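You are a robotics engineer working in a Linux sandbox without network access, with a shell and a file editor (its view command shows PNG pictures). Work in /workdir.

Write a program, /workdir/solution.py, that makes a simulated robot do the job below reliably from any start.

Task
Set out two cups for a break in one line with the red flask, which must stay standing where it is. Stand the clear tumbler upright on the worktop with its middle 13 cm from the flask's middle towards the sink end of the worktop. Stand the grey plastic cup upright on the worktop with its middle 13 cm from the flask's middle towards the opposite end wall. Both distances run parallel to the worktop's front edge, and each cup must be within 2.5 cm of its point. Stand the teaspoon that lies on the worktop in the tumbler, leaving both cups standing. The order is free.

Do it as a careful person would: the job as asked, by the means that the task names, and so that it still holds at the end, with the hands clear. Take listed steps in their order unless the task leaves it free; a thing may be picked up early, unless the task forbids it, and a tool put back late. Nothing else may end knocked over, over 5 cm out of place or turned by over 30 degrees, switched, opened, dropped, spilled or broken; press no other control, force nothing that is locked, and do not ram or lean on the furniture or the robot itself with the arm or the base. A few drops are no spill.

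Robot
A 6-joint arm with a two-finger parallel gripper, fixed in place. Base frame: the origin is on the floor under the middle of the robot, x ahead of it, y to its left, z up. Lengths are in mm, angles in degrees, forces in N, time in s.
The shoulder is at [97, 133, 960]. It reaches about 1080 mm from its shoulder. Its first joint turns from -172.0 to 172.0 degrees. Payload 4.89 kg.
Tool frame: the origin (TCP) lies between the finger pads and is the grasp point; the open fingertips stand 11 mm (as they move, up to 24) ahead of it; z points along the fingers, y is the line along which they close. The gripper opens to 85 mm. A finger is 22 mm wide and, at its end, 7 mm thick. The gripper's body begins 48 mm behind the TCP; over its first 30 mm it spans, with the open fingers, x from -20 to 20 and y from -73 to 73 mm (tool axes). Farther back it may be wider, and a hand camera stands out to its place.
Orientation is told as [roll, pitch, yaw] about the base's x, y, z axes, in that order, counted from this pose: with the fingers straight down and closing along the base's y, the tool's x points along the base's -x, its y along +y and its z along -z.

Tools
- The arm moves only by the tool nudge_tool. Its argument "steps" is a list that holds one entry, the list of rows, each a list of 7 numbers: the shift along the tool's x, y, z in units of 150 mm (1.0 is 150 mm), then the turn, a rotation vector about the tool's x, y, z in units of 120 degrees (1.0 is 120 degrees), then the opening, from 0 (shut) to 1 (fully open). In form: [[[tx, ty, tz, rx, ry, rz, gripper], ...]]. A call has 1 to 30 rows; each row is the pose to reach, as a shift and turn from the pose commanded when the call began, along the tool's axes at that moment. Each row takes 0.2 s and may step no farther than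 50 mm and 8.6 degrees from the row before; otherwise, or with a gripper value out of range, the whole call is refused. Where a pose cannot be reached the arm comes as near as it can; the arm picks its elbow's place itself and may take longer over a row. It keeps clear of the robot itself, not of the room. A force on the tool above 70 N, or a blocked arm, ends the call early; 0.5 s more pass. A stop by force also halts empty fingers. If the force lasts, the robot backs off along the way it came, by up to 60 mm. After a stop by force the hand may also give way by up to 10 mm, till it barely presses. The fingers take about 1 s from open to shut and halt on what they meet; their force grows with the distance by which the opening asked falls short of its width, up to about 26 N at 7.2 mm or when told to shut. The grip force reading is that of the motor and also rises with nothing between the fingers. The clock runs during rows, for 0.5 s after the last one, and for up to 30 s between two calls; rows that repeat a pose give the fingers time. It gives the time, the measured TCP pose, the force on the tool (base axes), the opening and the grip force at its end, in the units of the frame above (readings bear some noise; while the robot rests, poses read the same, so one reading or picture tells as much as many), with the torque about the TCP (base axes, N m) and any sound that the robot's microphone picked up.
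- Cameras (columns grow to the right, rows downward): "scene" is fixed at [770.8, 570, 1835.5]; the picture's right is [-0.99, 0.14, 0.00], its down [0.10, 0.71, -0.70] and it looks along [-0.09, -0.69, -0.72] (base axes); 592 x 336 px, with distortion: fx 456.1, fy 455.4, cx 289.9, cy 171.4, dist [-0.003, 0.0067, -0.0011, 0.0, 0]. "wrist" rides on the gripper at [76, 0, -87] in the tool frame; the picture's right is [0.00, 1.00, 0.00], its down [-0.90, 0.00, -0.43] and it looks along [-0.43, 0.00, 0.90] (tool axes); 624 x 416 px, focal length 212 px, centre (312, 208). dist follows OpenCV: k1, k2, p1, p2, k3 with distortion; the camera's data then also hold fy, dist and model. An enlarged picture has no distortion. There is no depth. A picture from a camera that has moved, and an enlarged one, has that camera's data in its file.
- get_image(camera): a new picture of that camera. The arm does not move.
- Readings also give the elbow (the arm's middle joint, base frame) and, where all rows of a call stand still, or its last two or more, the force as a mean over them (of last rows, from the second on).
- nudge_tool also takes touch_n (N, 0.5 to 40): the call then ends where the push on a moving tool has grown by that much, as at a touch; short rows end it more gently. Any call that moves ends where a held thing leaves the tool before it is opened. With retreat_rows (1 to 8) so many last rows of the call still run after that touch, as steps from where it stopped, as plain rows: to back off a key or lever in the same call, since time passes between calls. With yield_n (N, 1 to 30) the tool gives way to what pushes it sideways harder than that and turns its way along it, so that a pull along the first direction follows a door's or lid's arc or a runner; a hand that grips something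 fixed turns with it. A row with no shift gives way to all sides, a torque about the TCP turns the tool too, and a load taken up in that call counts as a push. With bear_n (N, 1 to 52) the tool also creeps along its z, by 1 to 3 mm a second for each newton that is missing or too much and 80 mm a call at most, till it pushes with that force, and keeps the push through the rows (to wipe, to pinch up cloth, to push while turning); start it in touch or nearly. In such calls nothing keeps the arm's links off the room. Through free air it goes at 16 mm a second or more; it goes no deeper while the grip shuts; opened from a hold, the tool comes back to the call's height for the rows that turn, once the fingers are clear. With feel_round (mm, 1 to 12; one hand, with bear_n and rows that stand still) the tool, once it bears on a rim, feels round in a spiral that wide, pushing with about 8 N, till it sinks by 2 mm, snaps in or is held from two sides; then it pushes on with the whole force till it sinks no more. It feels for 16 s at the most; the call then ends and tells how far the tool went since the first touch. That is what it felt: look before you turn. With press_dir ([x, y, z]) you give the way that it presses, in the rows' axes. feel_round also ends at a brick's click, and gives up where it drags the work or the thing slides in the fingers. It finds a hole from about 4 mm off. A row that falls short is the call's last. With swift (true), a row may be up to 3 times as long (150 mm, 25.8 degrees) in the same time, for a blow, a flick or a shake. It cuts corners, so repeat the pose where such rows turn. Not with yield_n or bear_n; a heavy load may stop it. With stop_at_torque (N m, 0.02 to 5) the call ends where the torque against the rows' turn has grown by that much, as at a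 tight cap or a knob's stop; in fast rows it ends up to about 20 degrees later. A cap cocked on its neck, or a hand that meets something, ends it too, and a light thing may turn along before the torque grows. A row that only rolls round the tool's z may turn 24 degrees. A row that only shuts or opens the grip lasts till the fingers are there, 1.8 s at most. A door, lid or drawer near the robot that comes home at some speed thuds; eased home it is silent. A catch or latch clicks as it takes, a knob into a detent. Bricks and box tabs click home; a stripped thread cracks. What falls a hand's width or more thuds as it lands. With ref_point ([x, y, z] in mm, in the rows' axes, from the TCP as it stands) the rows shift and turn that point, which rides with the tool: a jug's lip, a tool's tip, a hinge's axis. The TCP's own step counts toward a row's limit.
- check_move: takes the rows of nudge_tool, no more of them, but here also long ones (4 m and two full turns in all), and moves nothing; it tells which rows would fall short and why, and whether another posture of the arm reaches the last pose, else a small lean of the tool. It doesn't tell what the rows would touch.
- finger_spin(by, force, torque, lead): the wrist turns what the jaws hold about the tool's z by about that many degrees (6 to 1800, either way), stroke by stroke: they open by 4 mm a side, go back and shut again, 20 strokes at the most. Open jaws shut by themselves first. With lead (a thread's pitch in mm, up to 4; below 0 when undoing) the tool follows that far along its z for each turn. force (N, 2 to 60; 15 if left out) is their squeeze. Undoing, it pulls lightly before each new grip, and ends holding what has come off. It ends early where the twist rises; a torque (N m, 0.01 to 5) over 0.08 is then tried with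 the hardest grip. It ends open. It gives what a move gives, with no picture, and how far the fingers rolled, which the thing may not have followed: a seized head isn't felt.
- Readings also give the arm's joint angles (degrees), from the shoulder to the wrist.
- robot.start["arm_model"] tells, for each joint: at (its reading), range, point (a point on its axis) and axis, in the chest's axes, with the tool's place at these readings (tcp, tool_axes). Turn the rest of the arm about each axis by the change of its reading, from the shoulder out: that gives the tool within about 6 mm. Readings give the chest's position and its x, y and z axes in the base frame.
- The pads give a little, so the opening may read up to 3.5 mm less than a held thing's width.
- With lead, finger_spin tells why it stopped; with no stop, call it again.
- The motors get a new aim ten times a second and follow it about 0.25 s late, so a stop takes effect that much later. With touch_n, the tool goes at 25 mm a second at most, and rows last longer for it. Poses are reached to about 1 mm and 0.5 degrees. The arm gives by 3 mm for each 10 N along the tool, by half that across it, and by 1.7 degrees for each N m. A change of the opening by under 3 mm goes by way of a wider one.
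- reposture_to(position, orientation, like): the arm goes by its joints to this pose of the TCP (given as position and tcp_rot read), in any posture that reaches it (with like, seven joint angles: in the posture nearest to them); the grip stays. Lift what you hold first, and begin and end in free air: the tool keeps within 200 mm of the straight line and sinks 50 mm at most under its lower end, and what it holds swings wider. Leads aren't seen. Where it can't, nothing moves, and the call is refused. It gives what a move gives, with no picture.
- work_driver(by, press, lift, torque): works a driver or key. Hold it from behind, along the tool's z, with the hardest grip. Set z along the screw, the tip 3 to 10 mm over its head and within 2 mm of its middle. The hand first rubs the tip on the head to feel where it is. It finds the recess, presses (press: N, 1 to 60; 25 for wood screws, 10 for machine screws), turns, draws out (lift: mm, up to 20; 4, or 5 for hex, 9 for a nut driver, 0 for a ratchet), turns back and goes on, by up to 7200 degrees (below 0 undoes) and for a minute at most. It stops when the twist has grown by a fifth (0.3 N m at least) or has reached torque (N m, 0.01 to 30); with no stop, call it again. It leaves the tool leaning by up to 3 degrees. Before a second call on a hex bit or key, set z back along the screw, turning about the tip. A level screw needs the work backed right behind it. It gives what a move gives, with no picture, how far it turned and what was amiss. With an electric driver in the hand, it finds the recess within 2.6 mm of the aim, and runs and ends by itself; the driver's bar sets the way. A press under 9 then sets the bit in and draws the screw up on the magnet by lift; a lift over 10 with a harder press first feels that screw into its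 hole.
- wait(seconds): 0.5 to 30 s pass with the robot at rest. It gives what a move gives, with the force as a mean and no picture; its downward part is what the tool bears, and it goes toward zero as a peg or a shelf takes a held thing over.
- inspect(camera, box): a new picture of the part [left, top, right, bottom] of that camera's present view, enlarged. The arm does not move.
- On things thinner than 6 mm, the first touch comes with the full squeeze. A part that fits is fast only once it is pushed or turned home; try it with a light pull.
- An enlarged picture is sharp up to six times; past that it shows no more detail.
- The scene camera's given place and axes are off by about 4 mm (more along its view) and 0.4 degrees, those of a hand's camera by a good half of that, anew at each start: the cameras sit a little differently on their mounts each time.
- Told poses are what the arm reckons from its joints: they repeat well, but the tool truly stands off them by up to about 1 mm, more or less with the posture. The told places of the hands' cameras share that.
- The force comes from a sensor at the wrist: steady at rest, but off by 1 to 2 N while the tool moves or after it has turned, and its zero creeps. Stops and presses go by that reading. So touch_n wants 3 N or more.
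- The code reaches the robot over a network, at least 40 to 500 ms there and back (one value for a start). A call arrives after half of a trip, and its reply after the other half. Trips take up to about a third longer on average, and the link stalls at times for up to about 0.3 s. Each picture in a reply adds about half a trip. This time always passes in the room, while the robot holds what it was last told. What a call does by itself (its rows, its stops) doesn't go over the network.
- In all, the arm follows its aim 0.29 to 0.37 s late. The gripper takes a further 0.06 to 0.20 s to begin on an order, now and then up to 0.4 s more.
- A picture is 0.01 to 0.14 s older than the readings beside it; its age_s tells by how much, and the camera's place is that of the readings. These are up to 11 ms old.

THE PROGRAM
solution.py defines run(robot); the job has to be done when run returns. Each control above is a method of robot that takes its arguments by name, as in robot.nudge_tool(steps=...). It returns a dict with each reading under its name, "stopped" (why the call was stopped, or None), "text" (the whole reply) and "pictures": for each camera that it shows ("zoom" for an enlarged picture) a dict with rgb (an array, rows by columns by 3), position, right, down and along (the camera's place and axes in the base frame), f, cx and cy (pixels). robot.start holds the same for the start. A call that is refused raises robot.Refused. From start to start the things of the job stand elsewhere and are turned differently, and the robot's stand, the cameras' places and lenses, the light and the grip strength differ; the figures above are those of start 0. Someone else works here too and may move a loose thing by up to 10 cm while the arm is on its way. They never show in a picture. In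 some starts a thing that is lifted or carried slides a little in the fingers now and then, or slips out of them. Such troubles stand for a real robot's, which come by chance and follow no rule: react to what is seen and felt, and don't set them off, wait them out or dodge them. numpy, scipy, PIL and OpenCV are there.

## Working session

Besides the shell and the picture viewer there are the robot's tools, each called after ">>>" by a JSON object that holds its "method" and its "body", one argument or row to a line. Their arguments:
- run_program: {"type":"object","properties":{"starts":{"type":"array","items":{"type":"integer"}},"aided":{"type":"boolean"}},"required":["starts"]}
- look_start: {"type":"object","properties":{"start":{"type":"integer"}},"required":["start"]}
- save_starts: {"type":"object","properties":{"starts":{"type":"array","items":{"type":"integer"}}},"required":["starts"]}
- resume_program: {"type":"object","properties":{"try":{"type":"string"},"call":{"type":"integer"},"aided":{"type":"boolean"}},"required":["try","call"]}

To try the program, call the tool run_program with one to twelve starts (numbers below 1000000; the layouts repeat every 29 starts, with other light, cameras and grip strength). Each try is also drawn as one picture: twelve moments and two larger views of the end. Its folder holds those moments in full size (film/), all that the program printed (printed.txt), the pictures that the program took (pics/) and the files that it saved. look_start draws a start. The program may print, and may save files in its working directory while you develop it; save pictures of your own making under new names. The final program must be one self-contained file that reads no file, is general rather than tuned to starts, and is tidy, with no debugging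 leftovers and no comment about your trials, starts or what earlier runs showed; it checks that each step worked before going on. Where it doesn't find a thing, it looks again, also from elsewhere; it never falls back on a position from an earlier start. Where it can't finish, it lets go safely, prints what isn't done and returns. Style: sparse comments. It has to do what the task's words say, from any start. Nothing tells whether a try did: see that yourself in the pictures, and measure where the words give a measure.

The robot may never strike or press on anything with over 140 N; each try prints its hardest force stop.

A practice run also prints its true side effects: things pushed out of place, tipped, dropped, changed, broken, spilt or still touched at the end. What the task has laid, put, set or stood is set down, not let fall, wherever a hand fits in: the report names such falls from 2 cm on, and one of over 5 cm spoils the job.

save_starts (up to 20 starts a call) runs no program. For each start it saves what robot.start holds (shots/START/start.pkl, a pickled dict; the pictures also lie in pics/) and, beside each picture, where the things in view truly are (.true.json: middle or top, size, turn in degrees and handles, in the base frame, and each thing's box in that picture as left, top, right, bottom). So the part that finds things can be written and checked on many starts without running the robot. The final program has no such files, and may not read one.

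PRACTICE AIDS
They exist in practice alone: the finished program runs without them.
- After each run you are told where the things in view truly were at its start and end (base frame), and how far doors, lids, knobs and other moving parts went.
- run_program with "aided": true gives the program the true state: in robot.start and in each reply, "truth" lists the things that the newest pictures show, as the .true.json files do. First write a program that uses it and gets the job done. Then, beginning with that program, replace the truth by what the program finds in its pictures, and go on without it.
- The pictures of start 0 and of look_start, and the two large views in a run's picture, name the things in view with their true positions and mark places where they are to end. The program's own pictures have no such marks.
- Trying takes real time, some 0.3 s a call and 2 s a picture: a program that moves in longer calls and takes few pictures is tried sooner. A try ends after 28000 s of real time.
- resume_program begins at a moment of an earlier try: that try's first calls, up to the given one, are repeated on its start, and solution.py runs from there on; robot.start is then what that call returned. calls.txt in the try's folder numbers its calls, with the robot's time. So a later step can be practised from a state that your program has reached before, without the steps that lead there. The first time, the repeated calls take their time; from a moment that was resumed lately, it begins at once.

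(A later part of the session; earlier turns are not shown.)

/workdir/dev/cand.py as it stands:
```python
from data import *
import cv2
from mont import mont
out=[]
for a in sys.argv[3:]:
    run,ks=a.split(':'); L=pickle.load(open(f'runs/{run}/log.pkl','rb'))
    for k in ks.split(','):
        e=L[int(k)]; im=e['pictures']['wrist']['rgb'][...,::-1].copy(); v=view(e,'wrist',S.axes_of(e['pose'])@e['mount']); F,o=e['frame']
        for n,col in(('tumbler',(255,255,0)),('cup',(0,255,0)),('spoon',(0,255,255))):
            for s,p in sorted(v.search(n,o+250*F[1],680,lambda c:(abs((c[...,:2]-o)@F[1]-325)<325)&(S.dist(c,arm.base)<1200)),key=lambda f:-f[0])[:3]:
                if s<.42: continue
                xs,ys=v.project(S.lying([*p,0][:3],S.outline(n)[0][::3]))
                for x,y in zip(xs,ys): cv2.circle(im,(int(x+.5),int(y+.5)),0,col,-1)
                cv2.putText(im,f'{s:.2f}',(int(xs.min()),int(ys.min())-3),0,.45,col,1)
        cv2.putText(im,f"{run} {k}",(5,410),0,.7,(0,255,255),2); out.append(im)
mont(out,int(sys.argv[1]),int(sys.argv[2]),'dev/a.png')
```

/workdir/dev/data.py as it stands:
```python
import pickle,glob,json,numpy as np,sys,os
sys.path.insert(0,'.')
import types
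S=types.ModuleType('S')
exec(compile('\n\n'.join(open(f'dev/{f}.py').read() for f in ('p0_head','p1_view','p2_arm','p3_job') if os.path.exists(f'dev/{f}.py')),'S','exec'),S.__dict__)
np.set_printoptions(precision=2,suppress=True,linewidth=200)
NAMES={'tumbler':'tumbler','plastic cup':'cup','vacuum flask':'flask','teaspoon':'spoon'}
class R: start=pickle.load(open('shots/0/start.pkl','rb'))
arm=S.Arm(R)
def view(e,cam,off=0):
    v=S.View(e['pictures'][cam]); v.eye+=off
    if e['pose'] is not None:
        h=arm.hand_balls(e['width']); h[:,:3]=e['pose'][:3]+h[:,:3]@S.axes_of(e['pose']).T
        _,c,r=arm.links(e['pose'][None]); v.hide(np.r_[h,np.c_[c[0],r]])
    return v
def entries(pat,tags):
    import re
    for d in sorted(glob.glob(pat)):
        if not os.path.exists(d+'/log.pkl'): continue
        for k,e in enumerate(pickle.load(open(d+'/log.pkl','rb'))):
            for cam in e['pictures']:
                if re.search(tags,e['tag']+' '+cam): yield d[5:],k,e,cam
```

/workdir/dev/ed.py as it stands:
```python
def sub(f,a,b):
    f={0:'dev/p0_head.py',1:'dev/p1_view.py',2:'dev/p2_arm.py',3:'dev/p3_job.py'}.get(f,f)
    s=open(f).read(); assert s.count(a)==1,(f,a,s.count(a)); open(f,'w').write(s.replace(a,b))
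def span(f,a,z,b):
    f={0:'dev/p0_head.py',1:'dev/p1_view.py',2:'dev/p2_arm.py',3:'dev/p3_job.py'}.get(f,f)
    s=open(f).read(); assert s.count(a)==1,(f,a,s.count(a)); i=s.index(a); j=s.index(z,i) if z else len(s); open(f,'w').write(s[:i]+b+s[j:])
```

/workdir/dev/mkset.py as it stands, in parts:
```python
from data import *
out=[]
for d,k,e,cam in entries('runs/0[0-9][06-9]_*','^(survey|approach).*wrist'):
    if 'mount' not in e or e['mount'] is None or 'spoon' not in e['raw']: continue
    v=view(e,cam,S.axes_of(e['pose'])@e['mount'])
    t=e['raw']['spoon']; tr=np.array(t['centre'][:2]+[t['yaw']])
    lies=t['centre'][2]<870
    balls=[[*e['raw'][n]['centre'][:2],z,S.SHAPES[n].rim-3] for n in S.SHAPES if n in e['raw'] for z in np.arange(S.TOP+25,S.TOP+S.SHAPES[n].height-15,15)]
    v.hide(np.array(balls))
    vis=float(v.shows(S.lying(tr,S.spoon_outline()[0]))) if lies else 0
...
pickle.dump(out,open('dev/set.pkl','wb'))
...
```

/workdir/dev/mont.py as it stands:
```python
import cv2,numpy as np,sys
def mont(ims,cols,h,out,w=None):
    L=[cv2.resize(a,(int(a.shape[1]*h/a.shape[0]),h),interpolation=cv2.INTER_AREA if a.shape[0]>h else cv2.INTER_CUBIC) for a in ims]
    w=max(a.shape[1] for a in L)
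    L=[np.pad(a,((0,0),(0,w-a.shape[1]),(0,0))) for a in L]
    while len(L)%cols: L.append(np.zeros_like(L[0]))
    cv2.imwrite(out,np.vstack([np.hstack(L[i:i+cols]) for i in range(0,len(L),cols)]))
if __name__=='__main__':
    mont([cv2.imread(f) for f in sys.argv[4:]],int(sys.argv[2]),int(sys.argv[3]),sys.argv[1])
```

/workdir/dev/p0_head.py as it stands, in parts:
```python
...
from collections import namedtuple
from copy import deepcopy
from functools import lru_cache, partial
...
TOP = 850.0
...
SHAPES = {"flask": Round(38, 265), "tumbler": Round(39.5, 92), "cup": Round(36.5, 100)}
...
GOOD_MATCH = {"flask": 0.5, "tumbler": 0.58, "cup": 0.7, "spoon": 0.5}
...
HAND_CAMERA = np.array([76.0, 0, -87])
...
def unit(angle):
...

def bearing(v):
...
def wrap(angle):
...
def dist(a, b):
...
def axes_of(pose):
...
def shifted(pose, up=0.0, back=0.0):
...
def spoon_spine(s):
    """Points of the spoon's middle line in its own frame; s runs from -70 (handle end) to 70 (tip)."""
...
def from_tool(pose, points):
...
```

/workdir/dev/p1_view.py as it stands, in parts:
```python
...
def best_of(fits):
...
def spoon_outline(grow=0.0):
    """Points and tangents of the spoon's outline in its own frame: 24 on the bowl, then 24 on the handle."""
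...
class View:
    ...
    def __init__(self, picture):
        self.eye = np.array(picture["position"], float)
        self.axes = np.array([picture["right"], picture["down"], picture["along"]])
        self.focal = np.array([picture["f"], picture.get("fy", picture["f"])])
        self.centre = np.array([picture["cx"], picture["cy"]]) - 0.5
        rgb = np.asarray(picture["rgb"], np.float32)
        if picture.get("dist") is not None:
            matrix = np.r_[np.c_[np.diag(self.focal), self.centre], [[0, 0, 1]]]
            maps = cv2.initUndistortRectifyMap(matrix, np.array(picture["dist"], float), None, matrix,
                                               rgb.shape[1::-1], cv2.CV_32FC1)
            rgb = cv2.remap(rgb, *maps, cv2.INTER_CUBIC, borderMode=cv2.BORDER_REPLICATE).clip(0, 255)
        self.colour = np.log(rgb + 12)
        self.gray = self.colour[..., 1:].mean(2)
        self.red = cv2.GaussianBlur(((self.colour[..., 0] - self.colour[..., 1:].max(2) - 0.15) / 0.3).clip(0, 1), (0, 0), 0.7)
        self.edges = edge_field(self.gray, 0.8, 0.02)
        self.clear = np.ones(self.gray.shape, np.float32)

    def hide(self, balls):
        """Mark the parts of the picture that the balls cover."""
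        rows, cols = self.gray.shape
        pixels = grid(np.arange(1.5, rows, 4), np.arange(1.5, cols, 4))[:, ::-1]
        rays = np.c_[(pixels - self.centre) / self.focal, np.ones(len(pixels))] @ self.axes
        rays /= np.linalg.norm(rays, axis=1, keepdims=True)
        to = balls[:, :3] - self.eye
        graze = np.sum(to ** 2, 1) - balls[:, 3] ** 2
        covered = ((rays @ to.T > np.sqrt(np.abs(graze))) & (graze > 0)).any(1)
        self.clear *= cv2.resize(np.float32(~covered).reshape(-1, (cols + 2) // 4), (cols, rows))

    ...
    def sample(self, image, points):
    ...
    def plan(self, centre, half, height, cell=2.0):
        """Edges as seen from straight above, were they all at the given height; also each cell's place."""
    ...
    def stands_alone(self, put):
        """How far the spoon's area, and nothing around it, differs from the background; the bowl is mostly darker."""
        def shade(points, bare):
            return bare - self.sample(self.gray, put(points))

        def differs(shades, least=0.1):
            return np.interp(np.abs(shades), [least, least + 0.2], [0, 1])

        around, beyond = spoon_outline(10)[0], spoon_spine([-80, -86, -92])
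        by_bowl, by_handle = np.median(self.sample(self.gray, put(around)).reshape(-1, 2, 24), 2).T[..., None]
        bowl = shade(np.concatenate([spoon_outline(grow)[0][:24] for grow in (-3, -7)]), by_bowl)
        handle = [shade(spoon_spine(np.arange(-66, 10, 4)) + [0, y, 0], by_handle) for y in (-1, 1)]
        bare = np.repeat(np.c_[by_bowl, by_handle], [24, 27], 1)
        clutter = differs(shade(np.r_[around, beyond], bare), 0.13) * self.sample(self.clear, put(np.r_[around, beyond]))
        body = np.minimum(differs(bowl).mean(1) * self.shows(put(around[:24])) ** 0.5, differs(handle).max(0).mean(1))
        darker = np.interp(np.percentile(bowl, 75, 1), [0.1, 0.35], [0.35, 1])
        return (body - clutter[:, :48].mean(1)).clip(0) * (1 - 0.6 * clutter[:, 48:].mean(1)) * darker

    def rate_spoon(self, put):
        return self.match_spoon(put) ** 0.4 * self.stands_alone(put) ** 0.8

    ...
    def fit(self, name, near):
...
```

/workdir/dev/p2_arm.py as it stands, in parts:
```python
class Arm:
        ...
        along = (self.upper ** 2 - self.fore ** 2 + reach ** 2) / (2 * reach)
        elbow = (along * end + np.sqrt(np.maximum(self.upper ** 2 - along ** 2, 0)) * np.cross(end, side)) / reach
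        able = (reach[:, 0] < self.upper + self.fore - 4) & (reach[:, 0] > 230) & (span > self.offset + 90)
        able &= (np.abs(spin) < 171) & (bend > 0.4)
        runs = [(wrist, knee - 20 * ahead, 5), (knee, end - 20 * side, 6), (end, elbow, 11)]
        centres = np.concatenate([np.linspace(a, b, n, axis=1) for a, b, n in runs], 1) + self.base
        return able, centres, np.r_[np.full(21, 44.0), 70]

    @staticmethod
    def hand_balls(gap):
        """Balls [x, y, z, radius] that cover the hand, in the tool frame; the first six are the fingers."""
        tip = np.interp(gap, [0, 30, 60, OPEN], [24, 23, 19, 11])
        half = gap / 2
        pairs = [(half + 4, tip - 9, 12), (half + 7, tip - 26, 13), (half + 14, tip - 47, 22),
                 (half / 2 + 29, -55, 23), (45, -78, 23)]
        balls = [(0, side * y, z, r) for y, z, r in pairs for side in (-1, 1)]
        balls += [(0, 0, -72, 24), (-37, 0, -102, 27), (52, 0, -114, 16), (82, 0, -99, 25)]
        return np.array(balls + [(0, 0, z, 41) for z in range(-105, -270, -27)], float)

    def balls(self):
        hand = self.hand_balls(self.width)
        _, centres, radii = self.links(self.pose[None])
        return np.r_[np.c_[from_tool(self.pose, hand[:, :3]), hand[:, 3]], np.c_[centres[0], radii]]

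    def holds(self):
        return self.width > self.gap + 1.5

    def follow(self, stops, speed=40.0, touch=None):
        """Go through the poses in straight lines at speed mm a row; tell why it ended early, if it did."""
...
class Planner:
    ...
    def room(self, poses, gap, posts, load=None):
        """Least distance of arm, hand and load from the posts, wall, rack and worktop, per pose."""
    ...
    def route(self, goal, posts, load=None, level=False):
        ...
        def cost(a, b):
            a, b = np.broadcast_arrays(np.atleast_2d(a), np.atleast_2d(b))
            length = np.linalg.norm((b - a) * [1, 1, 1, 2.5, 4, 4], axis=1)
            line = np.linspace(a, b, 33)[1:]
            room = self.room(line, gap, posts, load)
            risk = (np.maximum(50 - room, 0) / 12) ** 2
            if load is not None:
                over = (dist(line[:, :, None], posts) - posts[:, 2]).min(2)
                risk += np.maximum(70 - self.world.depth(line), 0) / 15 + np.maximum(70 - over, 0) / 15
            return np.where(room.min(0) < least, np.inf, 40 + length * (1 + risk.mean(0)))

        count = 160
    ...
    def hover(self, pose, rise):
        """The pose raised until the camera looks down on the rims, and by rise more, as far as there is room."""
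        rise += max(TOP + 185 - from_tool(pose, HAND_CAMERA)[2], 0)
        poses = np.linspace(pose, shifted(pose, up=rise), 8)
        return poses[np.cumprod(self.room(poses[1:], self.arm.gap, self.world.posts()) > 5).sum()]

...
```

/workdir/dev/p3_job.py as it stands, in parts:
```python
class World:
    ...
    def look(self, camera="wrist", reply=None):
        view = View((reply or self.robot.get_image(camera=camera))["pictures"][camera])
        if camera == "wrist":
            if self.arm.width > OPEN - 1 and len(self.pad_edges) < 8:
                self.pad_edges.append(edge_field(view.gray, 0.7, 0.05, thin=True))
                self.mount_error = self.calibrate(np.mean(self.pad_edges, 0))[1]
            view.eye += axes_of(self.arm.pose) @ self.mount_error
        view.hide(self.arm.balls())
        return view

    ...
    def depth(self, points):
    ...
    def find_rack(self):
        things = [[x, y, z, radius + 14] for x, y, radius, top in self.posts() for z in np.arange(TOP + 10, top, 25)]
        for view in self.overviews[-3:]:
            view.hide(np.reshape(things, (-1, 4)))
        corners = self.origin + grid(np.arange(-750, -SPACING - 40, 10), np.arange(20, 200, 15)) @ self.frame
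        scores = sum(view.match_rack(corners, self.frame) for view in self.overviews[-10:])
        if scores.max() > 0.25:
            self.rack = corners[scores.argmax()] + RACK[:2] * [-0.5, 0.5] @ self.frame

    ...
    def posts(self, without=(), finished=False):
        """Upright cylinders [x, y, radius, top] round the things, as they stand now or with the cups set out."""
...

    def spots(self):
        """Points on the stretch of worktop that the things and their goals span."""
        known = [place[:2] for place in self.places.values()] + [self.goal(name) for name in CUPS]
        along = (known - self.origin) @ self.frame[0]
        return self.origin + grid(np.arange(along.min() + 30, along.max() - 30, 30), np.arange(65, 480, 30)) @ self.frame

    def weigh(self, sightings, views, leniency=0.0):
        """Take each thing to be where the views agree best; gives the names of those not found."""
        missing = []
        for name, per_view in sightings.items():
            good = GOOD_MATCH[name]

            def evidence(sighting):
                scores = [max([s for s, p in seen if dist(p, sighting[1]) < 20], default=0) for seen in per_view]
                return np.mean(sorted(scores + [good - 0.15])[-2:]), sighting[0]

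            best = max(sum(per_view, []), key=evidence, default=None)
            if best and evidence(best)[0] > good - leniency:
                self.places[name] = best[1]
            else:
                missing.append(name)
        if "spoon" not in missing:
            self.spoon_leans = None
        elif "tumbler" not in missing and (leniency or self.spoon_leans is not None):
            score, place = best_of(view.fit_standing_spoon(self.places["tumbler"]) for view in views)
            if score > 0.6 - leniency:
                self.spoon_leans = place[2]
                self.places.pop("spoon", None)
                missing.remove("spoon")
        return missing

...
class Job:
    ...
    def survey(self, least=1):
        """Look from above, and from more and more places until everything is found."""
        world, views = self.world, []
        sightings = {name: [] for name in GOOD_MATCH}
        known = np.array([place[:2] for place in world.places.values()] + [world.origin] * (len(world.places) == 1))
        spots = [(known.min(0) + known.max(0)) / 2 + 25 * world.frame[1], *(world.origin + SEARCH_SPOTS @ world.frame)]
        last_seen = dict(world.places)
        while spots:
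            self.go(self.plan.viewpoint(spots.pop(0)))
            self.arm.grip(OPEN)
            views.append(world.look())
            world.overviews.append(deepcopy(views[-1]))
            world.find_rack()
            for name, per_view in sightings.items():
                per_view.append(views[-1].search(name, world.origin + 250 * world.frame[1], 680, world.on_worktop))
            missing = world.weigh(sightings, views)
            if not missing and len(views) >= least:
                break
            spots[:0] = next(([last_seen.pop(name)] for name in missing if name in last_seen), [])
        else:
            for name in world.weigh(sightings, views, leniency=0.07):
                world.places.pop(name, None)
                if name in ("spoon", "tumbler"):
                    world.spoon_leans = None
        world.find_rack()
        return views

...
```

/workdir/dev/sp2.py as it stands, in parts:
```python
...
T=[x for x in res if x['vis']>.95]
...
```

```bash
cd /workdir && cat dev/sb.py; python dev/sb.py 7 runs/009_start68 | cut -c1-250
```

```text
import sys,re
n=int(sys.argv[1])
for run in sys.argv[2:]:
    L=open(f'runs/{run}/trace.txt').read().split('\n'); seen={}
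    for i,l in enumerate(L):
        if l.startswith('Setback'):
            seen[l]=seen.get(l,0)+1
            if seen[l]>(4 if 'slipped' in l or 'close' in l else 1): continue
            step=[x for x in L[:i] if x.startswith('STEP')][-1:] or ['x x']; w=step[0].split()[1]; t='spoon' if 'spoon' in w else w[5:].replace('(park)','')
            tr=lambda ls:[m.group(1)+m.group(2) for x in ls for m in [re.match(r"LOOK (\d+) .*'%s': (\[.*?\])"%t,x)] if m]
            ap=[x for x in L[:i] if x.startswith('APPROACHED')][-1:]
            print(run,w,l[9:],'|',tr(L[:i])[-1:],'->',tr(L[i:])[:1],re.sub(r'array|[() ]|APPROACHED','',''.join(ap)))
            for x in [x for x in L[:i] if x.startswith('    ')][-n:][:n]: print('   ',re.sub(r'<\S+|stopped in |: the .*','',x.strip()))Traceback (most recent call last):
  File "/workdir/dev/sb.py", line 4, in <module>
    L=open(f'runs/{run}/trace.txt').read().split('\n'); seen={}
      ~~~~^^^^^^^^^^^^^^^^^^^^^^^^^
FileNotFoundError: [Errno 2] No such file or directory: 'runs/runs/009_start68/trace.txt'
```

```bash
cd /workdir && python dev/sb.py 8 runs/009_start59 | cut -c1-250; grep STEP runs/009_start59/trace.txt runs/009_start60/trace.txt runs/009_start63/trace.txt | cut -c9-280
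```

```text
_start59/trace.txt:STEP move:cup {'flask': ([949, -359], 2.0), 'tumbler': ([686, -155], 2.4), 'cup': ([488, -490], 5.2), 'spoon': ([566, -329, 95], 2.4)} rack [-476.3  188.7] 44.92578427466559 396.56
_start59/trace.txt:STEP move:tumbler {'flask': ([949, -358], 2.0), 'tumbler': ([686, -155], 2.8), 'cup': ([855, -450], 3.4), 'spoon': ([565, -327, 95], 3.6)} rack [-470.  185.] 44.92578427466559 396.2463895464413
_start59/trace.txt:STEP move:tumbler {'flask': ([951, -359], 0.6), 'tumbler': ([686, -155], 2.7), 'cup': ([855, -450], 3.1), 'spoon': ([565, -326, 95], 3.7)} rack [-470.  185.] 44.92578427466559 397.4401313630221
_start59/trace.txt:STEP stand_spoon {'flask': ([948, -359], 2.6), 'tumbler': ([1041, -269], 2.5), 'cup': ([855, -451], 3.3), 'spoon': ([565, -328, 96], 3.7)} rack [-470.  185.] 44.92578427466559 395.9397120748302
_start59/trace.txt:STEP stand_spoon {'flask': ([948, -358], 2.9), 'tumbler': ([1041, -268], 2.8), 'cup': ([855, -451], 2.8), 'spoon': ([511, -372, 99], 3.6)} rack [-470.  185.] 44.92578427466559 395.5776737065813
_start59/trace.txt:STEP stand_spoon {'flask': ([948, -359], 3.0), 'tumbler': ([1041, -269], 3.2), 'cup': ([855, -451], 3.4), 'spoon': ([604, -391, 110], 2.6)} rack [-470.  155.] 44.92578427466559 396.00693770465847
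_start59/trace.txt:STEP shift_spoon {'flask': ([950, -357], 2.4), 'tumbler': ([1041, -268], 3.0), 'cup': ([855, -450], 3.0), 'spoon': ([920, -281, 141], 4.0)} rack [-480.  185.] 44.92578427466559 395.61134520404534
_start59/trace.txt:STEP shift_spoon {'flask': ([949, -359], 2.0), 'tumbler': ([1041, -269], 3.0), 'cup': ([855, -451], 3.5), 'spoon': ([922, -279, 138], 1.2)} rack [-470.  185.] 44.92578427466559 396.39167384547443
_start59/trace.txt:STEP stand_spoon {'flask': ([949, -359], 2.1), 'tumbler': ([1041, -269], 2.8), 'cup': ([855, -451], 2.6), 'spoon': ([852, -240, 60], 3.3)} rack [-470.  185.] 44.92578427466559 396.37378295534194
_start59/trace.txt:STEP None {'flask': ([948, -359], 2.9), 'tumbler': ([1041, -269], 3.2), 'cup': ([855, -451], 3.2)} rack [-470.  185.] 44.92578427466559 396.344887076864
_start60/trace.txt:STEP move:tumbler {'flask': ([803, -649], 12.0), 'cup': ([594, -540], 2.8), 'spoon': ([715, -271, 211], 2.9), 'tumbler': ([995, -129], 1.6)} rack [-211.4   94.9] 44.96555909716088 493.16
_start60/trace.txt:STEP move:cup {'flask': ([803, -641], 4.5), 'cup': ([593, -540], 2.9), 'spoon': ([717, -270, 211], 1.0), 'tumbler': ([896, -562], 1.8)} rack [-210.   95.] 44.96555909716088 488.1637839996526
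_start60/trace.txt:STEP stand_spoon {'flask': ([803, -641], 3.8), 'cup': ([712, -738], 4.4), 'spoon': ([716, -272, 211], 2.8), 'tumbler': ([895, -562], 1.6)} rack [-210.  110.] 44.96555909716088 487.8013536698534
_start60/trace.txt:STEP None {'flask': ([804, -640], 2.8), 'cup': ([713, -737], 2.7), 'tumbler': ([895, -561], 1.4)} rack [-210.  185.] 44.96555909716088 487.5290739120582
_start63/trace.txt:STEP move:cup {'flask': ([864, -643], 10.0), 'cup': ([555, -597], 3.8), 'tumbler': ([828, 58], 1.1), 'spoon': ([555, -267, 12], 0.8)} rack [-290.9  110.8] 44.83286977016917 583.5066666666667
_start63/trace.txt:STEP move:tumbler {'flask': ([864, -636], 5.5), 'cup': ([776, -739], 3.2), 'tumbler': ([826, 57], 0.6), 'spoon': ([554, -264, 11], 1.9)} rack [-290.  170.] 44.83286977016917 578.8614193518147
_start63/trace.txt:STEP stand_spoon {'flask': ([864, -636], 5.6), 'cup': ([776, -738], 2.2), 'tumbler': ([959, -548], 2.1), 'spoon': ([556, -266, 12], 1.7)} rack [-290.  170.] 44.83286977016917 578.8302815400015
_start63/trace.txt:STEP None {'flask': ([862, -638], 4.6), 'cup': ([774, -740], 4.1), 'tumbler': ([958, -548], 1.4)} rack [-290.  185.] 44.83286977016917 578.3616429389663Traceback (most recent call last):
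  File "/workdir/dev/sb.py", line 4, in <module>
    L=open(f'runs/{run}/trace.txt').read().split('\n'); seen={}
      ~~~~^^^^^^^^^^^^^^^^^^^^^^^^^
FileNotFoundError: [Errno 2] No such file or directory: 'runs/runs/009_start59/trace.txt'
```

```bash
cd /workdir && python dev/sb.py 5 009_start68 009_start59 | cut -c1-230; grep -E "HELD" runs/009_start68/trace.txt runs/009_start59/trace.txt | cut -c9-; grep -E "WEIGH|GLANCE" runs/009_start60/trace.txt | head -7 | cut -c1-200
```

```text
009_start68 stand_spoon the held thing slipped out of the fingers | ['13[561, -399, 857, 15, 0]'] -> ['14[556, -405, 857, 15, 18]'] [539.8,-407.8,875.4,-165.,-20.,0.],[-18.,0.,20.,0.]
    45 take_spoon 113.4 11 6 [539.6, -408.4, 883.6] [0.1, 20.2, -164.9] F [0.1, 0.1, 0.4] w 26.0 0.0
    46 take_spoon 115.9 15 4 [539.8, -408.6, 876.4] [0.1, 20.1, -164.9] F [0.0, -0.1, 0.0] w 26.0 0.0 row 8
    47 take_spoon 117.6 4  [539.8, -407.2, 876.7] [-0.3, 19.8, -165.5] F [-0.1, -0.3, -0.3] w 26.0 0.2
    48 take_spoon 119.8 3  [539.7, -407.2, 877.0] [-0.3, 19.8, -165.5] F [-0.1, -0.2, 0.9] w 7.6 41.7
    49 take_spoon 122.2 8  [530.2, -410.4, 923.2] [0.1, 20.1, -164.9] F [0.2, -0.2, -0.5] w 0.0 33.0 row 8
009_start68 stand_spoon the held thing slipped out of the fingers | ['17[547, -409, 905, 15, 18]'] -> ['18[531, -405, 858, 27, 176]'] [537.1,-411.6,875.4,-167.5,-20.,0.],[-18.,0.,20.,0.]
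    60 take_spoon 154.2 15 4 [537.1, -411.5, 876.6] [0.0, 20.0, -167.5] F [0.2, 0.2, 1.0] w 26.4 0.1 row 10
    61 take_spoon 155.9 4  [537.1, -411.5, 876.6] [0.0, 20.0, -167.5] F [0.0, 0.1, 0.7] w 26.4 0.0
    62 take_spoon 158.0 3  [537.0, -411.5, 877.0] [0.0, 20.0, -167.5] F [0.3, 0.1, 1.4] w 7.2 41.2
    63 take_spoon 160.6 8  [527.3, -414.3, 924.5] [0.0, 20.0, -167.6] F [0.1, 0.2, -0.7] w 7.2 41.8
    65 carry 163.8 30  [597.1, -375.3, 990.3] [0.1, -4.3, -138.7] F [0.5, 1.0, 0.4] w 0.0 30.8 row 9
009_start68 stand_spoon the held thing slipped out of the fingers | ['22[523, -410, 906, 27, 176]'] -> ['23[628, -347, 858, 87, 176]'] [512.3,-415.6,875.4,-153.2,-20.,0.],[-18.,0.,20.,0.]
    78 take_spoon 199.4 15 4 [511.9, -415.6, 876.5] [0.1, 20.4, -153.3] F [0.1, 0.2, 0.8] w 26.0 0.1 row 8
    79 take_spoon 201.2 4  [512.4, -415.7, 876.7] [-0.1, 19.7, -152.8] F [0.4, 0.7, 0.3] w 26.0 0.0
    80 take_spoon 203.3 3  [512.3, -415.7, 876.8] [-0.1, 19.7, -152.8] F [0.3, 0.3, 0.9] w 7.2 41.6
    81 take_spoon 205.8 8  [503.5, -419.8, 924.4] [-0.3, 20.1, -153.5] F [0.5, 0.7, -0.3] w 7.2 41.4
    83 carry 212.0 30  [714.2, -270.0, 1128.4] [-0.2, -41.5, -83.3] F [2.7, 2.8, 1.4] w 0.0 32.0 row 24
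009_start59 move:tumbler the tumbler is not where it was seen | ['6[688, -156, 896, 61, 0]'] -> ['7[688, -156, 896, 61, 0]'] [491.4,-488.4,935.,-70.1,10.,0.],
    15 set_down 39.4 18 4 [856.9, -451.0, 936.1] [-0.1, -9.8, -7.8] F [0.6, 0.1, -0.2] w 72.4 29.4 row 11
    16 release 41.2 3  [856.9, -451.0, 936.1] [-0.1, -9.8, -7.8] F [0.2, 0.4, -1.1] w 85.1 0.1
    17 release 43.4 7  [854.0, -450.1, 983.8] [-0.1, -9.8, -7.8] F [0.3, 0.1, -0.3] w 85.1 0.1
    18 go 47.0 12  [687.4, -235.4, 1179.4] [0.3, -20.2, -45.0] F [0.0, -2.6, -2.0] w 85.1 0.0
    20 go 52.8 10  [673.6, -148.2, 1117.2] [0.3, -60.0, -25.9] F [-0.1, -2.5, -0.1] w 85.1 0.1
009_start59 stand_spoon the fingers did not close on the spoon's handle | ['14[568, -329, 857, 96, 0]'] -> ['15[514, -373, 857, 100, 5]'] [569.2,-346.6,875.4,-83.7,-20.,0.],[-18.,0.,20.,0.]
    49 take_spoon 121.5 10 6 [569.0, -346.0, 883.3] [0.2, 19.8, -83.5] F [0.0, -0.1, 0.5] w 26.5 0.1
    50 take_spoon 124.1 15 4 [569.5, -346.8, 876.2] [-0.1, 20.2, -83.6] F [-0.6, 0.4, 0.2] w 26.5 0.1 row 10
    51 take_spoon 125.7 4  [569.5, -346.8, 876.2] [-0.1, 20.2, -83.6] F [-0.6, 0.4, -0.1] w 26.5 0.1
    52 take_spoon 127.5 3  [569.5, -346.8, 876.3] [-0.1, 20.2, -83.6] F [-0.6, 0.4, -0.4] w 0.0 24.1
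    53 take_spoon 129.6 3  [569.5, -346.8, 876.3] [-0.1, 20.2, -83.6] F [-0.4, 0.8, -0.9] w 25.9 0.0
009_start59 stand_spoon the held thing slipped out of the fingers | ['21[515, -382, 905, 100, 4]'] -> ['22[607, -391, 857, 111, 5]'] [516.1,-387.5,875.4,-80.5,-20.,0.],[-18.,0.,20.,0.]
    70 take_spoon 168.8 14 4 [516.2, -387.1, 876.2] [0.0, 20.0, -80.3] F [0.0, 0.6, 0.1] w 26.5 0.0 row 9
    71 take_spoon 170.4 4  [515.9, -388.0, 876.2] [0.1, 20.0, -80.3] F [0.1, 0.2, -0.5] w 26.5 0.2
    72 take_spoon 172.4 3  [516.0, -388.1, 876.6] [-0.3, 20.1, -80.8] F [-0.2, -0.1, 0.6] w 6.8 28.7
    73 take_spoon 174.8 8  [517.5, -397.4, 924.0] [0.1, 19.9, -80.3] F [-0.1, 0.3, -1.4] w 6.8 28.9
    75 carry 178.0 29  [672.8, -332.1, 978.0] [-0.1, -6.9, -67.2] F [1.0, 1.5, 1.2] w 0.0 24.3 row 11
009_start59 stand_spoon the held thing slipped out of the fingers | ['26[610, -401, 905, 111, 5]'] -> ['27[922, -278, 857, 137, 13]'] [611.,-403.5,875.4,-69.6,-20.,0.],[-18.,0.,20.,0.]
    88 take_spoon 209.3 15 4 [610.4, -404.0, 876.3] [-0.1, 20.0, -69.7] F [-0.2, 0.6, 1.1] w 25.9 0.1 row 10
    89 take_spoon 210.9 4  [611.5, -403.0, 876.3] [-0.1, 20.0, -69.7] F [-0.1, 0.1, 0.3] w 25.9 0.0
    90 take_spoon 212.9 3  [611.6, -403.0, 876.7] [0.0, 20.0, -69.7] F [0.4, 0.8, 0.9] w 6.8 29.3
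    91 take_spoon 215.3 8  [614.0, -413.2, 924.4] [-0.1, 20.0, -69.7] F [0.5, 0.5, -1.1] w 6.8 28.9
    93 carry 220.5 28  [873.0, -176.8, 1047.9] [0.3, -56.5, -43.7] F [-0.1, 2.1, 3.4] w 0.0 24.3 row 21
009_start59 shift_spoon the spoon is not where it was seen | ['37[922, -278, 857, 137, 13]'] -> ['38[922, -278, 857, 137, 13]'] [611.,-403.5,875.4,-69.6,-20.,0.],[-18.,0.,20.,0.]
    110 go 271.4 15  [879.4, -289.3, 1179.6] [-0.2, -20.1, -44.9] F [0.0, 0.7, -0.9] w 85.1 0.1
    112 go 276.1 10  [939.3, -51.4, 1181.4] [0.5, -29.7, -45.4] F [0.2, 0.0, -1.0] w 85.1 0.1
    114 go 282.5 17  [667.0, -501.7, 1182.7] [0.0, -20.2, -45.2] F [0.7, 0.5, -0.8] w 85.1 0.0
    116 take_spoon 286.9 3  [667.1, -501.5, 1182.2] [0.0, -20.2, -45.2] F [0.0, 0.4, -1.0] w 25.9 0.0
    117 go 290.5 12  [897.9, -263.4, 1085.7] [-0.4, -44.9, -38.5] F [0.6, 0.1, -0.3] w 25.9 0.1
_start68/trace.txt:HELD [-13.  70.   0.] 0.61 [-11.  70.   4.]
_start68/trace.txt:HELD [-13.  70.   0.] 0.6 [-13.2  63.2   4.7]
_start68/trace.txt:HELD [-13.  70.   0.] 0.75 [-19.6  63.2  -1. ]
_start68/trace.txt:HELD [-19.6  63.2  -1. ] 0.63 [-29.2  40.6  -1.5]
_start68/trace.txt:HELD [-29.2  40.6  -1.5] 0.63 [-22.6  54.   -2.6]
_start68/trace.txt:HELD [-22.6  54.   -2.6] 0.66 [-22.4  50.   -1.7]
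_start59/trace.txt:HELD [-13.  70.   0.] 0.72 [-10.8  71.4  -3.1]
_start59/trace.txt:HELD [-13.  70.   0.] 0.7 [-7.  73.8  0. ]
_start59/trace.txt:HELD [-13.  70.   0.] 0.54 [-14.   68.4   0.8]
_start59/trace.txt:HELD [-14.   68.4   0.8] 0.45 [-12.   55.7   0.8]
_start59/trace.txt:HELD [-12.   55.7   0.8] 0.48 [-12.   57.5   1. ]
WEIGH ['tumbler'] {'flask': [0.96], 'tumbler': [0.58, 0.51, 0.47], 'cup': [0.98, 0.3, 0.29], 'spoon': [0.79, 0.45, 0.27]}
WEIGH ['tumbler'] {'flask': [0.66], 'tumbler': [0.66, 0.57, 0.54], 'cup': [0.96, 0.25, 0.24], 'spoon': [0.69, 0.29, 0.22]}
WEIGH ['tumbler'] {'flask': [0.94], 'tumbler': [0.52, 0.51, 0.37], 'cup': [0.95, 0.48, 0.48], 'spoon': [0.65, 0.45, 0.35]}
WEIGH [] {'flask': [0.99], 'tumbler': [0.68, 0.45, 0.37], 'cup': [0.77, 0.35, 0.27], 'spoon': [0.61, 0.06, 0.0]}
GLANCE tumbler {'flask': ([803, -649], 12.0), 'cup': ([594, -540], 2.8), 'spoon': ([715, -271, 211], 2.9), 'tumbler': ([993, -129], 2.7)}
GLANCE tumbler {'flask': ([803, -649], 12.0), 'cup': ([594, -540], 2.8), 'spoon': ([715, -271, 211], 2.9), 'tumbler': ([993, -128], 3.0)}
WEIGH ['tumbler'] {'flask': [0.97], 'tumbler': [0.72, 0.48, 0.45], 'cup': [0.97, 0.37, 0.32], 'spoon': [0.74, 0.35, 0.18]}
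```

```bash
cd /workdir && export OMP_NUM_THREADS=1 OPENBLAS_NUM_THREADS=1 && python dev/cand.py 3 416 009_start59:6,27,28,29,37,38; grep -A1 -E "LOOK (2[7-9]|3[0-9]|4[01]) " runs/009_start59/trace.txt | grep -E "WEIGH|GLANCE" | cut -c1-200
```

```text
WEIGH ['tumbler', 'spoon'] {'flask': [0.96], 'tumbler': [0.65, 0.55, 0.49], 'cup': [0.96, 0.31, 0.31], 'spoon': [0.38, 0.33, 0.29]}
WEIGH ['spoon'] {'flask': [0.97], 'tumbler': [0.71, 0.41, 0.39], 'cup': [0.89, 0.31, 0.29], 'spoon': [0.46, 0.35, 0.32]}
WEIGH ['spoon'] {'flask': [0.63], 'tumbler': [0.53, 0.48, 0.47], 'cup': [0.92, 0.35, 0.22], 'spoon': [0.17, 0.15, 0.13]}
WEIGH ['spoon'] {'flask': [0.64], 'tumbler': [0.59, 0.44, 0.37], 'cup': [0.86, 0.4, 0.23], 'spoon': [0.46, 0.16, 0.0]}
WEIGH ['spoon'] {'flask': [0.67], 'tumbler': [0.47, 0.47, 0.45], 'cup': [0.93, 0.34, 0.24], 'spoon': [0.37, 0.31, 0.19]}
WEIGH ['spoon'] {'flask': [0.82], 'tumbler': [0.61, 0.44, 0.4], 'cup': [0.24, 0.22, 0.18], 'spoon': [0.47, 0.44, 0.41]}
WEIGH ['spoon'] {'flask': [0.96], 'tumbler': [0.5, 0.44, 0.39], 'cup': [0.41, 0.23, 0.2], 'spoon': [0.27, 0.2]}
WEIGH ['spoon'] {'flask': [0.87], 'tumbler': [0.84, 0.45, 0.38], 'cup': [0.96, 0.33, 0.31], 'spoon': [0.45, 0.34, 0.34]}
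WEIGH ['spoon'] {'flask': [0.98], 'tumbler': [0.68, 0.42, 0.34], 'cup': [0.89, 0.35, 0.3], 'spoon': [0.47, 0.46, 0.35]}
WEIGH ['spoon'] {'flask': [0.99], 'tumbler': [0.41, 0.35, 0.34], 'cup': [0.93, 0.42, 0.37], 'spoon': [0.3, 0.27]}
WEIGH ['spoon'] {'flask': [0.97], 'tumbler': [0.82, 0.45, 0.39], 'cup': [0.95, 0.38, 0.32], 'spoon': [0.53, 0.2, 0.11]}
WEIGH [] {'flask': [0.95], 'tumbler': [0.67, 0.48, 0.37], 'cup': [0.96, 0.39, 0.34], 'spoon': [0.54, 0.21, 0.11]}
WEIGH [] {'flask': [0.64], 'tumbler': [0.63, 0.47, 0.38], 'cup': [0.89, 0.33, 0.25], 'spoon': [0.48, 0.26, 0.16]}
WEIGH [] {'flask': [0.67], 'tumbler': [0.52, 0.47, 0.46], 'cup': [0.94, 0.21, 0.18], 'spoon': [0.33, 0.28, 0.27]}
```

View /workdir/dev/a.png

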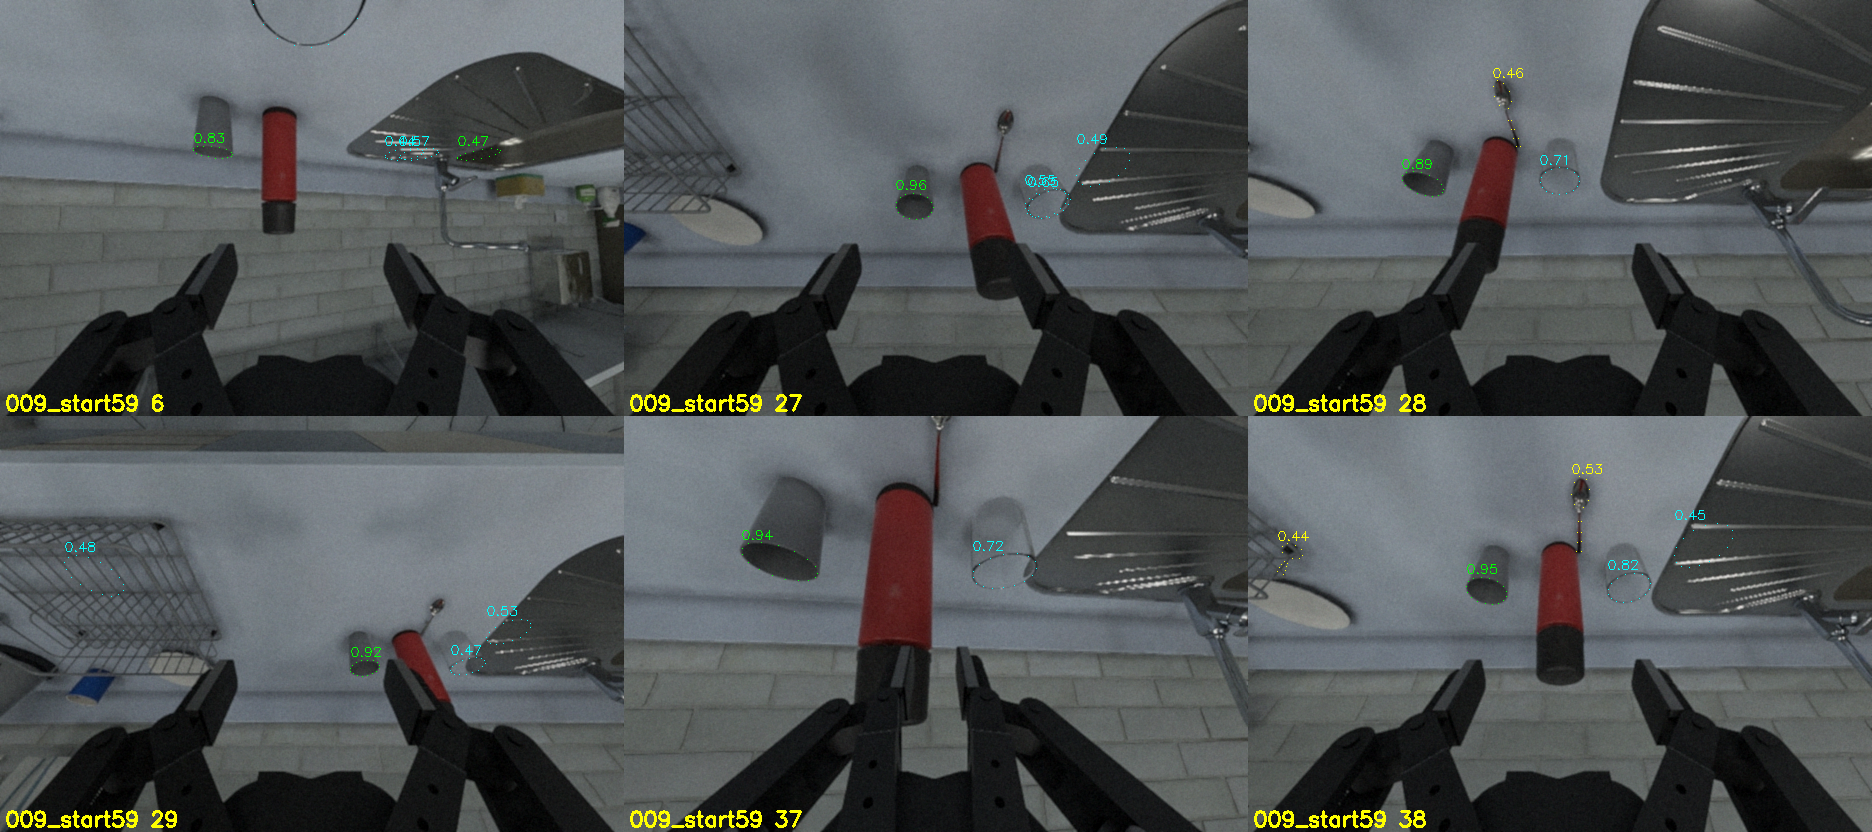

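```bash
cd /workdir && export OMP_NUM_THREADS=1 OPENBLAS_NUM_THREADS=1 && PYTHONPATH=dev python - <<'E'
from ed import *
sub(1,'''        self.clear = np.ones(self.gray.shape, np.float32)

    def hide(self, balls):
        """Mark the parts of the picture that the balls cover."""''','''        self.clear = self.clear_worktop = np.ones(self.gray.shape, np.float32)

    def past(self, balls):
        """The clear parts of the picture that the balls do not cover."""''')
sub(1,"        self.clear *= cv2.resize(","        return self.clear * cv2.resize(")
span(1,"        around, beyond = spoon_outline(10)[0]","    def rate_spoon",'''        around = np.r_[spoon_outline(10)[0], spoon_spine([-80, -86, -92])]
        shown = self.sample(self.clear_worktop, put(around))
        by_bowl, by_handle = np.median(self.sample(self.gray, put(around[:48])).reshape(-1, 2, 24), 2).T[..., None]
        bowl = shade(np.concatenate([spoon_outline(grow)[0][:24] for grow in (-3, -7)]), by_bowl)
        handle = [shade(spoon_spine(np.arange(-66, 10, 4)) + [0, y, 0], by_handle) for y in (-1, 1)]
        clutter = shown * differs(shade(around, np.repeat(np.c_[by_bowl, by_handle], [24, 27], 1)), 0.13)
        body = np.minimum(differs(bowl).mean(1) * np.sqrt(shown[:, :24].mean(1)), differs(handle).max(0).mean(1))
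        darker = np.interp(np.percentile(bowl, 75, 1), [0.1, 0.35], [0.35, 1])
        return (body - clutter[:, :48].mean(1)).clip(0) * (1 - 0.6 * clutter[:, 48:].mean(1)) * darker

''')
sub(3,'''        view.hide(self.arm.balls())
''','''        view.clear = view.past(self.arm.balls())
        view.clear_worktop = view.past(self.balls(without=["tumbler", "spoon"]))
''')
sub(3,'''        things = [[x, y, z, radius + 14] for x, y, radius, top in self.posts() for z in np.arange(TOP + 10, top, 25)]
        for view in self.overviews[-3:]:
            view.hide(np.reshape(things, (-1, 4)))
''','''        for view in self.overviews[-3:]:
            view.clear = view.past(self.balls() + [0, 0, 0, 14])
''')
sub(3,'''    def spots(self):''','''    def balls(self, without=()):
        stacks = [[x, y, z, radius] for x, y, radius, top in self.posts(without) for z in np.arange(TOP + 12, top, 25)]
        return np.reshape(stacks, (-1, 4))

    def spots(self):''')
sub(3,"deepcopy(views[-1])","copy(views[-1])")
sub(0,"from copy import deepcopy","from copy import copy")
span(3,"        missing = []\n",'        if "spoon" not in missing:','''        missing = []
        for name, per_view in sightings.items():
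            good = GOOD_MATCH[name]
            score, place = best_of(self.consensus(place, per_view, views, good - 0.15) for _, place in sum(per_view, []))
            if score > good - leniency:
                self.places[name] = place
            else:
                missing.append(name)
''')
sub(3,'''    def weigh(self,''','''    @staticmethod
    def consensus(place, per_view, views, benefit):
        """The mean of the two best scores near a place, and the mean place, in which close views count most."""
        def matches(other):
            return dist(other, place) < 20 and (np.abs(wrap(other - place)[2:]) < 20).all()

        fits = [max([(0.0, place)] + [fit for fit in seen if matches(fit[1])], key=lambda fit: fit[0]) for seen in per_view]
        scores = np.array([score for score, _ in fits])
        ranges = np.linalg.norm([view.eye - [*place[:2], TOP] for view in views], axis=1)
        shift = np.average([wrap(other - place) for _, other in fits], 0, ((scores + 1e-3) / ranges) ** 5)
        return np.sort([*scores, benefit])[-2:].mean(), place + shift

    def weigh(self,''')
sub(2,'''        """The pose raised until the camera looks down on the rims, and by rise more, as far as there is room."""
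        rise += max(TOP + 185 - from_tool(pose, HAND_CAMERA)[2], 0)
        poses = np.linspace(pose, shifted(pose, up=rise), 8)
''','''        """The pose drawn back until the camera looks down on the rims, and by rise more, as far as there is room."""
        rise += max(TOP + 185 - from_tool(pose, HAND_CAMERA)[2], 0)
        raised = shifted(pose, up=rise)
        raised[:2] -= rise * np.tan(np.radians(max(pose[4] - 15, 0))) * unit(pose[3])
        poses = np.linspace(pose, raised, 8)
''')
sub(2,'''                risk += np.maximum(70 - self.world.depth(line), 0) / 15 + np.maximum(70 - over, 0) / 15
''','''                risk += np.maximum(70 - self.world.depth(line), 0) / 15 + np.maximum(70 - over, 0) / 15
                risk += (line[..., 2] - TOP) / 100
''')
sub('dev/data.py',"v.hide(np.r_[h,np.c_[c[0],r]])","""v.clear=v.past(np.r_[h,np.c_[c[0],r]])
        v.clear_worktop=v.past(np.reshape([[*e['raw'][n]['centre'][:2],z,S.SHAPES[n].rim] for n in ('flask','cup') if n in e['raw'] for z in np.arange(S.TOP+12,S.TOP+S.SHAPES[n].height,25)],(-1,4)))
    v.hide=lambda b:setattr(v,'clear',v.past(b))""")
E
grep -n "arm.move(plan.over_cup(grasp), speed=12)\|arm.move(shifted(grasp, up=8)" dev/p3_job.py; python dev/mkset.py;  python dev/ev13.py 2 && python dev/sp2.py dev/res.pkl
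```

```text
242:            arm.move(plan.over_cup(grasp), speed=12)
254:            arm.move(plan.over_cup(grasp), speed=12)
272:        arm.move(shifted(grasp, up=8), speed=5, touch=6)
Counter({('surv', True, True): 236, ('appr', True, False): 168, ('appr', True, True): 161, ('surv', True, False): 62, ('surv', False, False): 39})
survey 171 122 true [0.   0.42 0.52 0.58 0.66 0.75] direct [0.42 0.47 0.53 0.59] false [0.32 0.41 0.46 0.5 ] lost 2
  err sd [2.15 1.52 1.53] max [7.97 5.67 6.14]
  low [('009_start65', 2, 0.0), ('009_start65', 8, 0.0), ('009_start67', 1, 0.41), ('008_start41', 14, 0.42), ('009_start41', 11, 0.47), ('008_start41', 22, 0.51)]
  false [('009_start65', 20, 0.5), ('007_start44', 17, 0.5), ('009_start65', 8, 0.49), ('009_start65', 14, 0.47), ('008_start41', 18, 0.45), ('007_start43', 25, 0.45)]
close 68 65 true [0.49 0.49 0.52 0.55 0.63 0.73] direct [0.49 0.51 0.56 0.57] false [0.   0.3  0.36 0.38] lost 0
  err sd [3.3  1.14 1.25] max [8.46 2.87 3.71]
  low [('007_start44', 37, 0.49), ('009_start68', 27, 0.49), ('006_start12', 9, 0.49), ('007_start44', 59, 0.52), ('007_start44', 41, 0.52), ('007_start44', 33, 0.54)]
  false [('008_start7', 13, 0.38), ('006_start12', 9, 0.36), ('007_start44', 47, 0.34), ('007_start44', 49, 0.33), ('007_start44', 43, 0.32), ('009_start59', 13, 0.32)]
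272.99318981170654
```

View /workdir/dev/a.png

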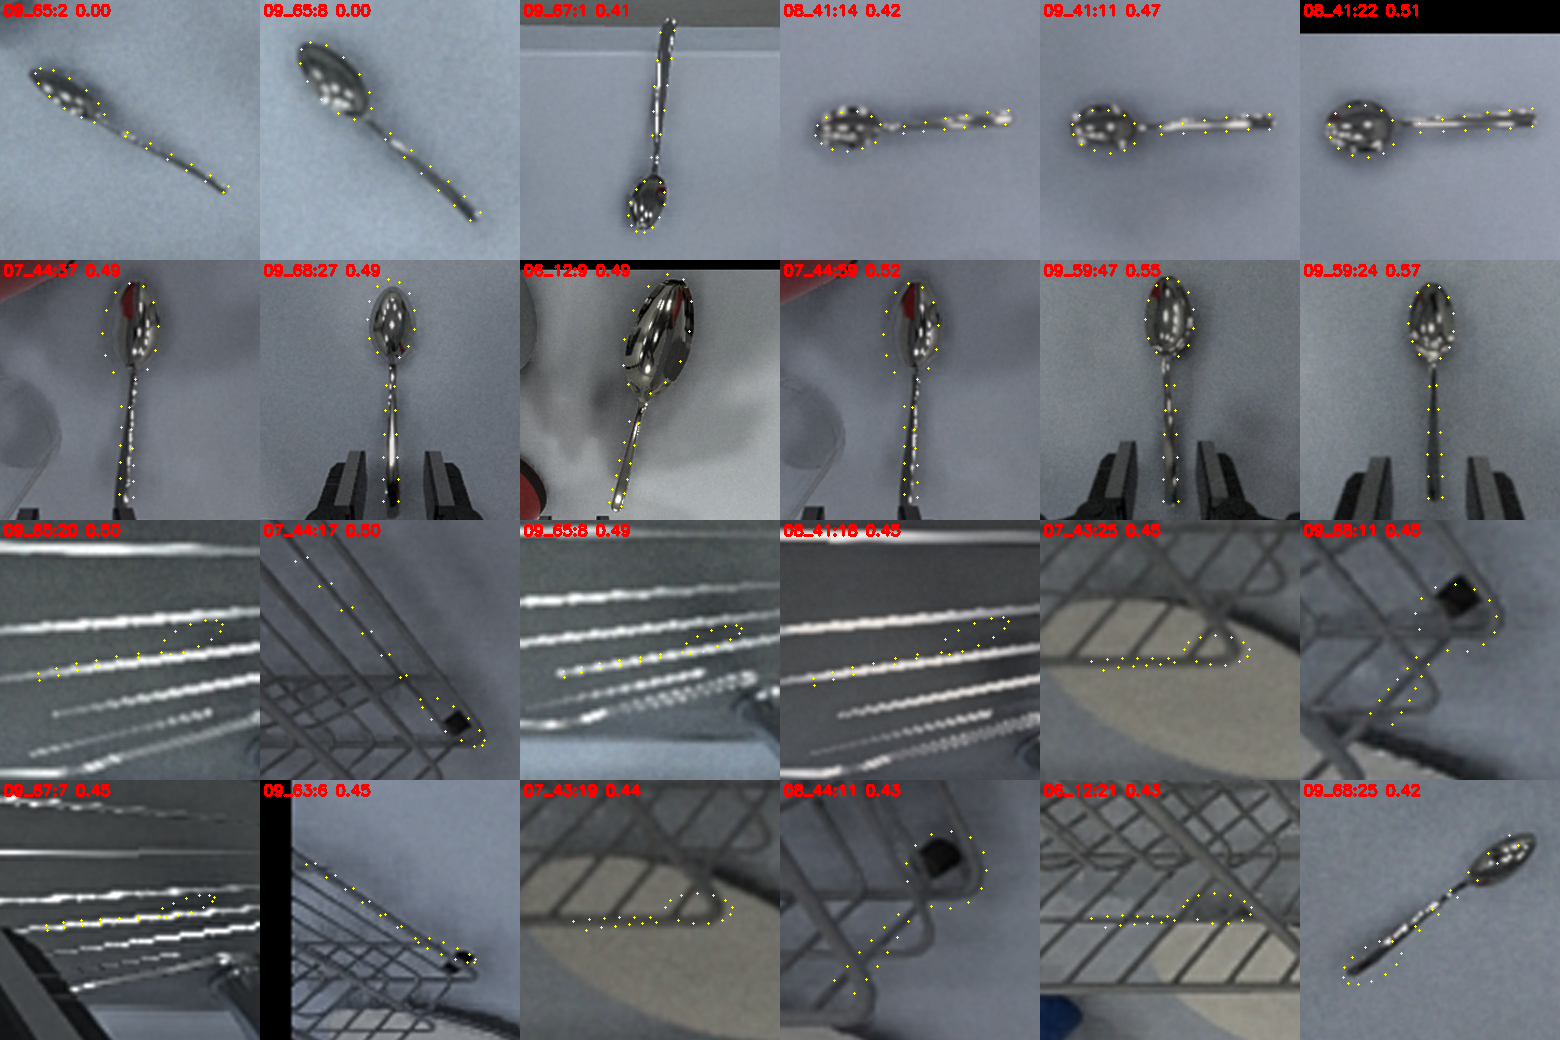

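```bash
cd /workdir && export OMP_NUM_THREADS=1 OPENBLAS_NUM_THREADS=1 && cat > dev/sp4.py <<'E'
from data import *
from functools import partial
D=pickle.load(open('dev/set.pkl','rb'))
rows=[]
for o in D:
    e=o['e']
    if not(e['tag'].startswith('survey') and o['vis']>.95): continue
    v=view(e,'wrist',S.axes_of(e['pose'])@e['mount'])
    sc,p=v.fit('spoon',o['tr'])
    edges,cells=v.plan(p,100,8.)
    r=[sc]
    for thr,anch in ((.55,0),(.55,40),(.4,0),(.4,40)):
        on=np.linalg.norm(edges,axis=2)>thr; on[1::2]=False
        lines=np.c_[cells[on][:,:2],S.bearing(edges[on])/2+90]
        pl=np.concatenate([lines+[0,0,t] for t in(-6,0,6,174,180,186)]); pl[:,:2]+=anch*S.unit(pl[:,2])
        pl=pl[(S.dist(pl,p)<10)&(abs(S.wrap(pl[:,2]-p[2]))<8)]
        r.append(v.rate_spoon(partial(S.lying,pl)).max() if len(pl) else 0)
    rows.append(r)
    if min(r)<.25: print(o['d'],o['k'],np.array(r))
print(np.percentile(rows,[0,2,5,10,50],axis=0))
E
python dev/sp4.py
```

```text
008_start34 7 [0.67 0.06 0.58 0.32 0.58]
009_start59 29 [0.23 0.57 0.55 0.57 0.55]
009_start63 6 [0.7  0.2  0.69 0.43 0.69]
009_start65 2 [0.55 0.11 0.33 0.11 0.33]
[[0.23 0.06 0.33 0.11 0.33]
 [0.48 0.29 0.46 0.33 0.46]
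 [0.54 0.4  0.53 0.42 0.53]
 [0.59 0.45 0.56 0.46 0.56]
 [0.73 0.69 0.69 0.69 0.69]]
```

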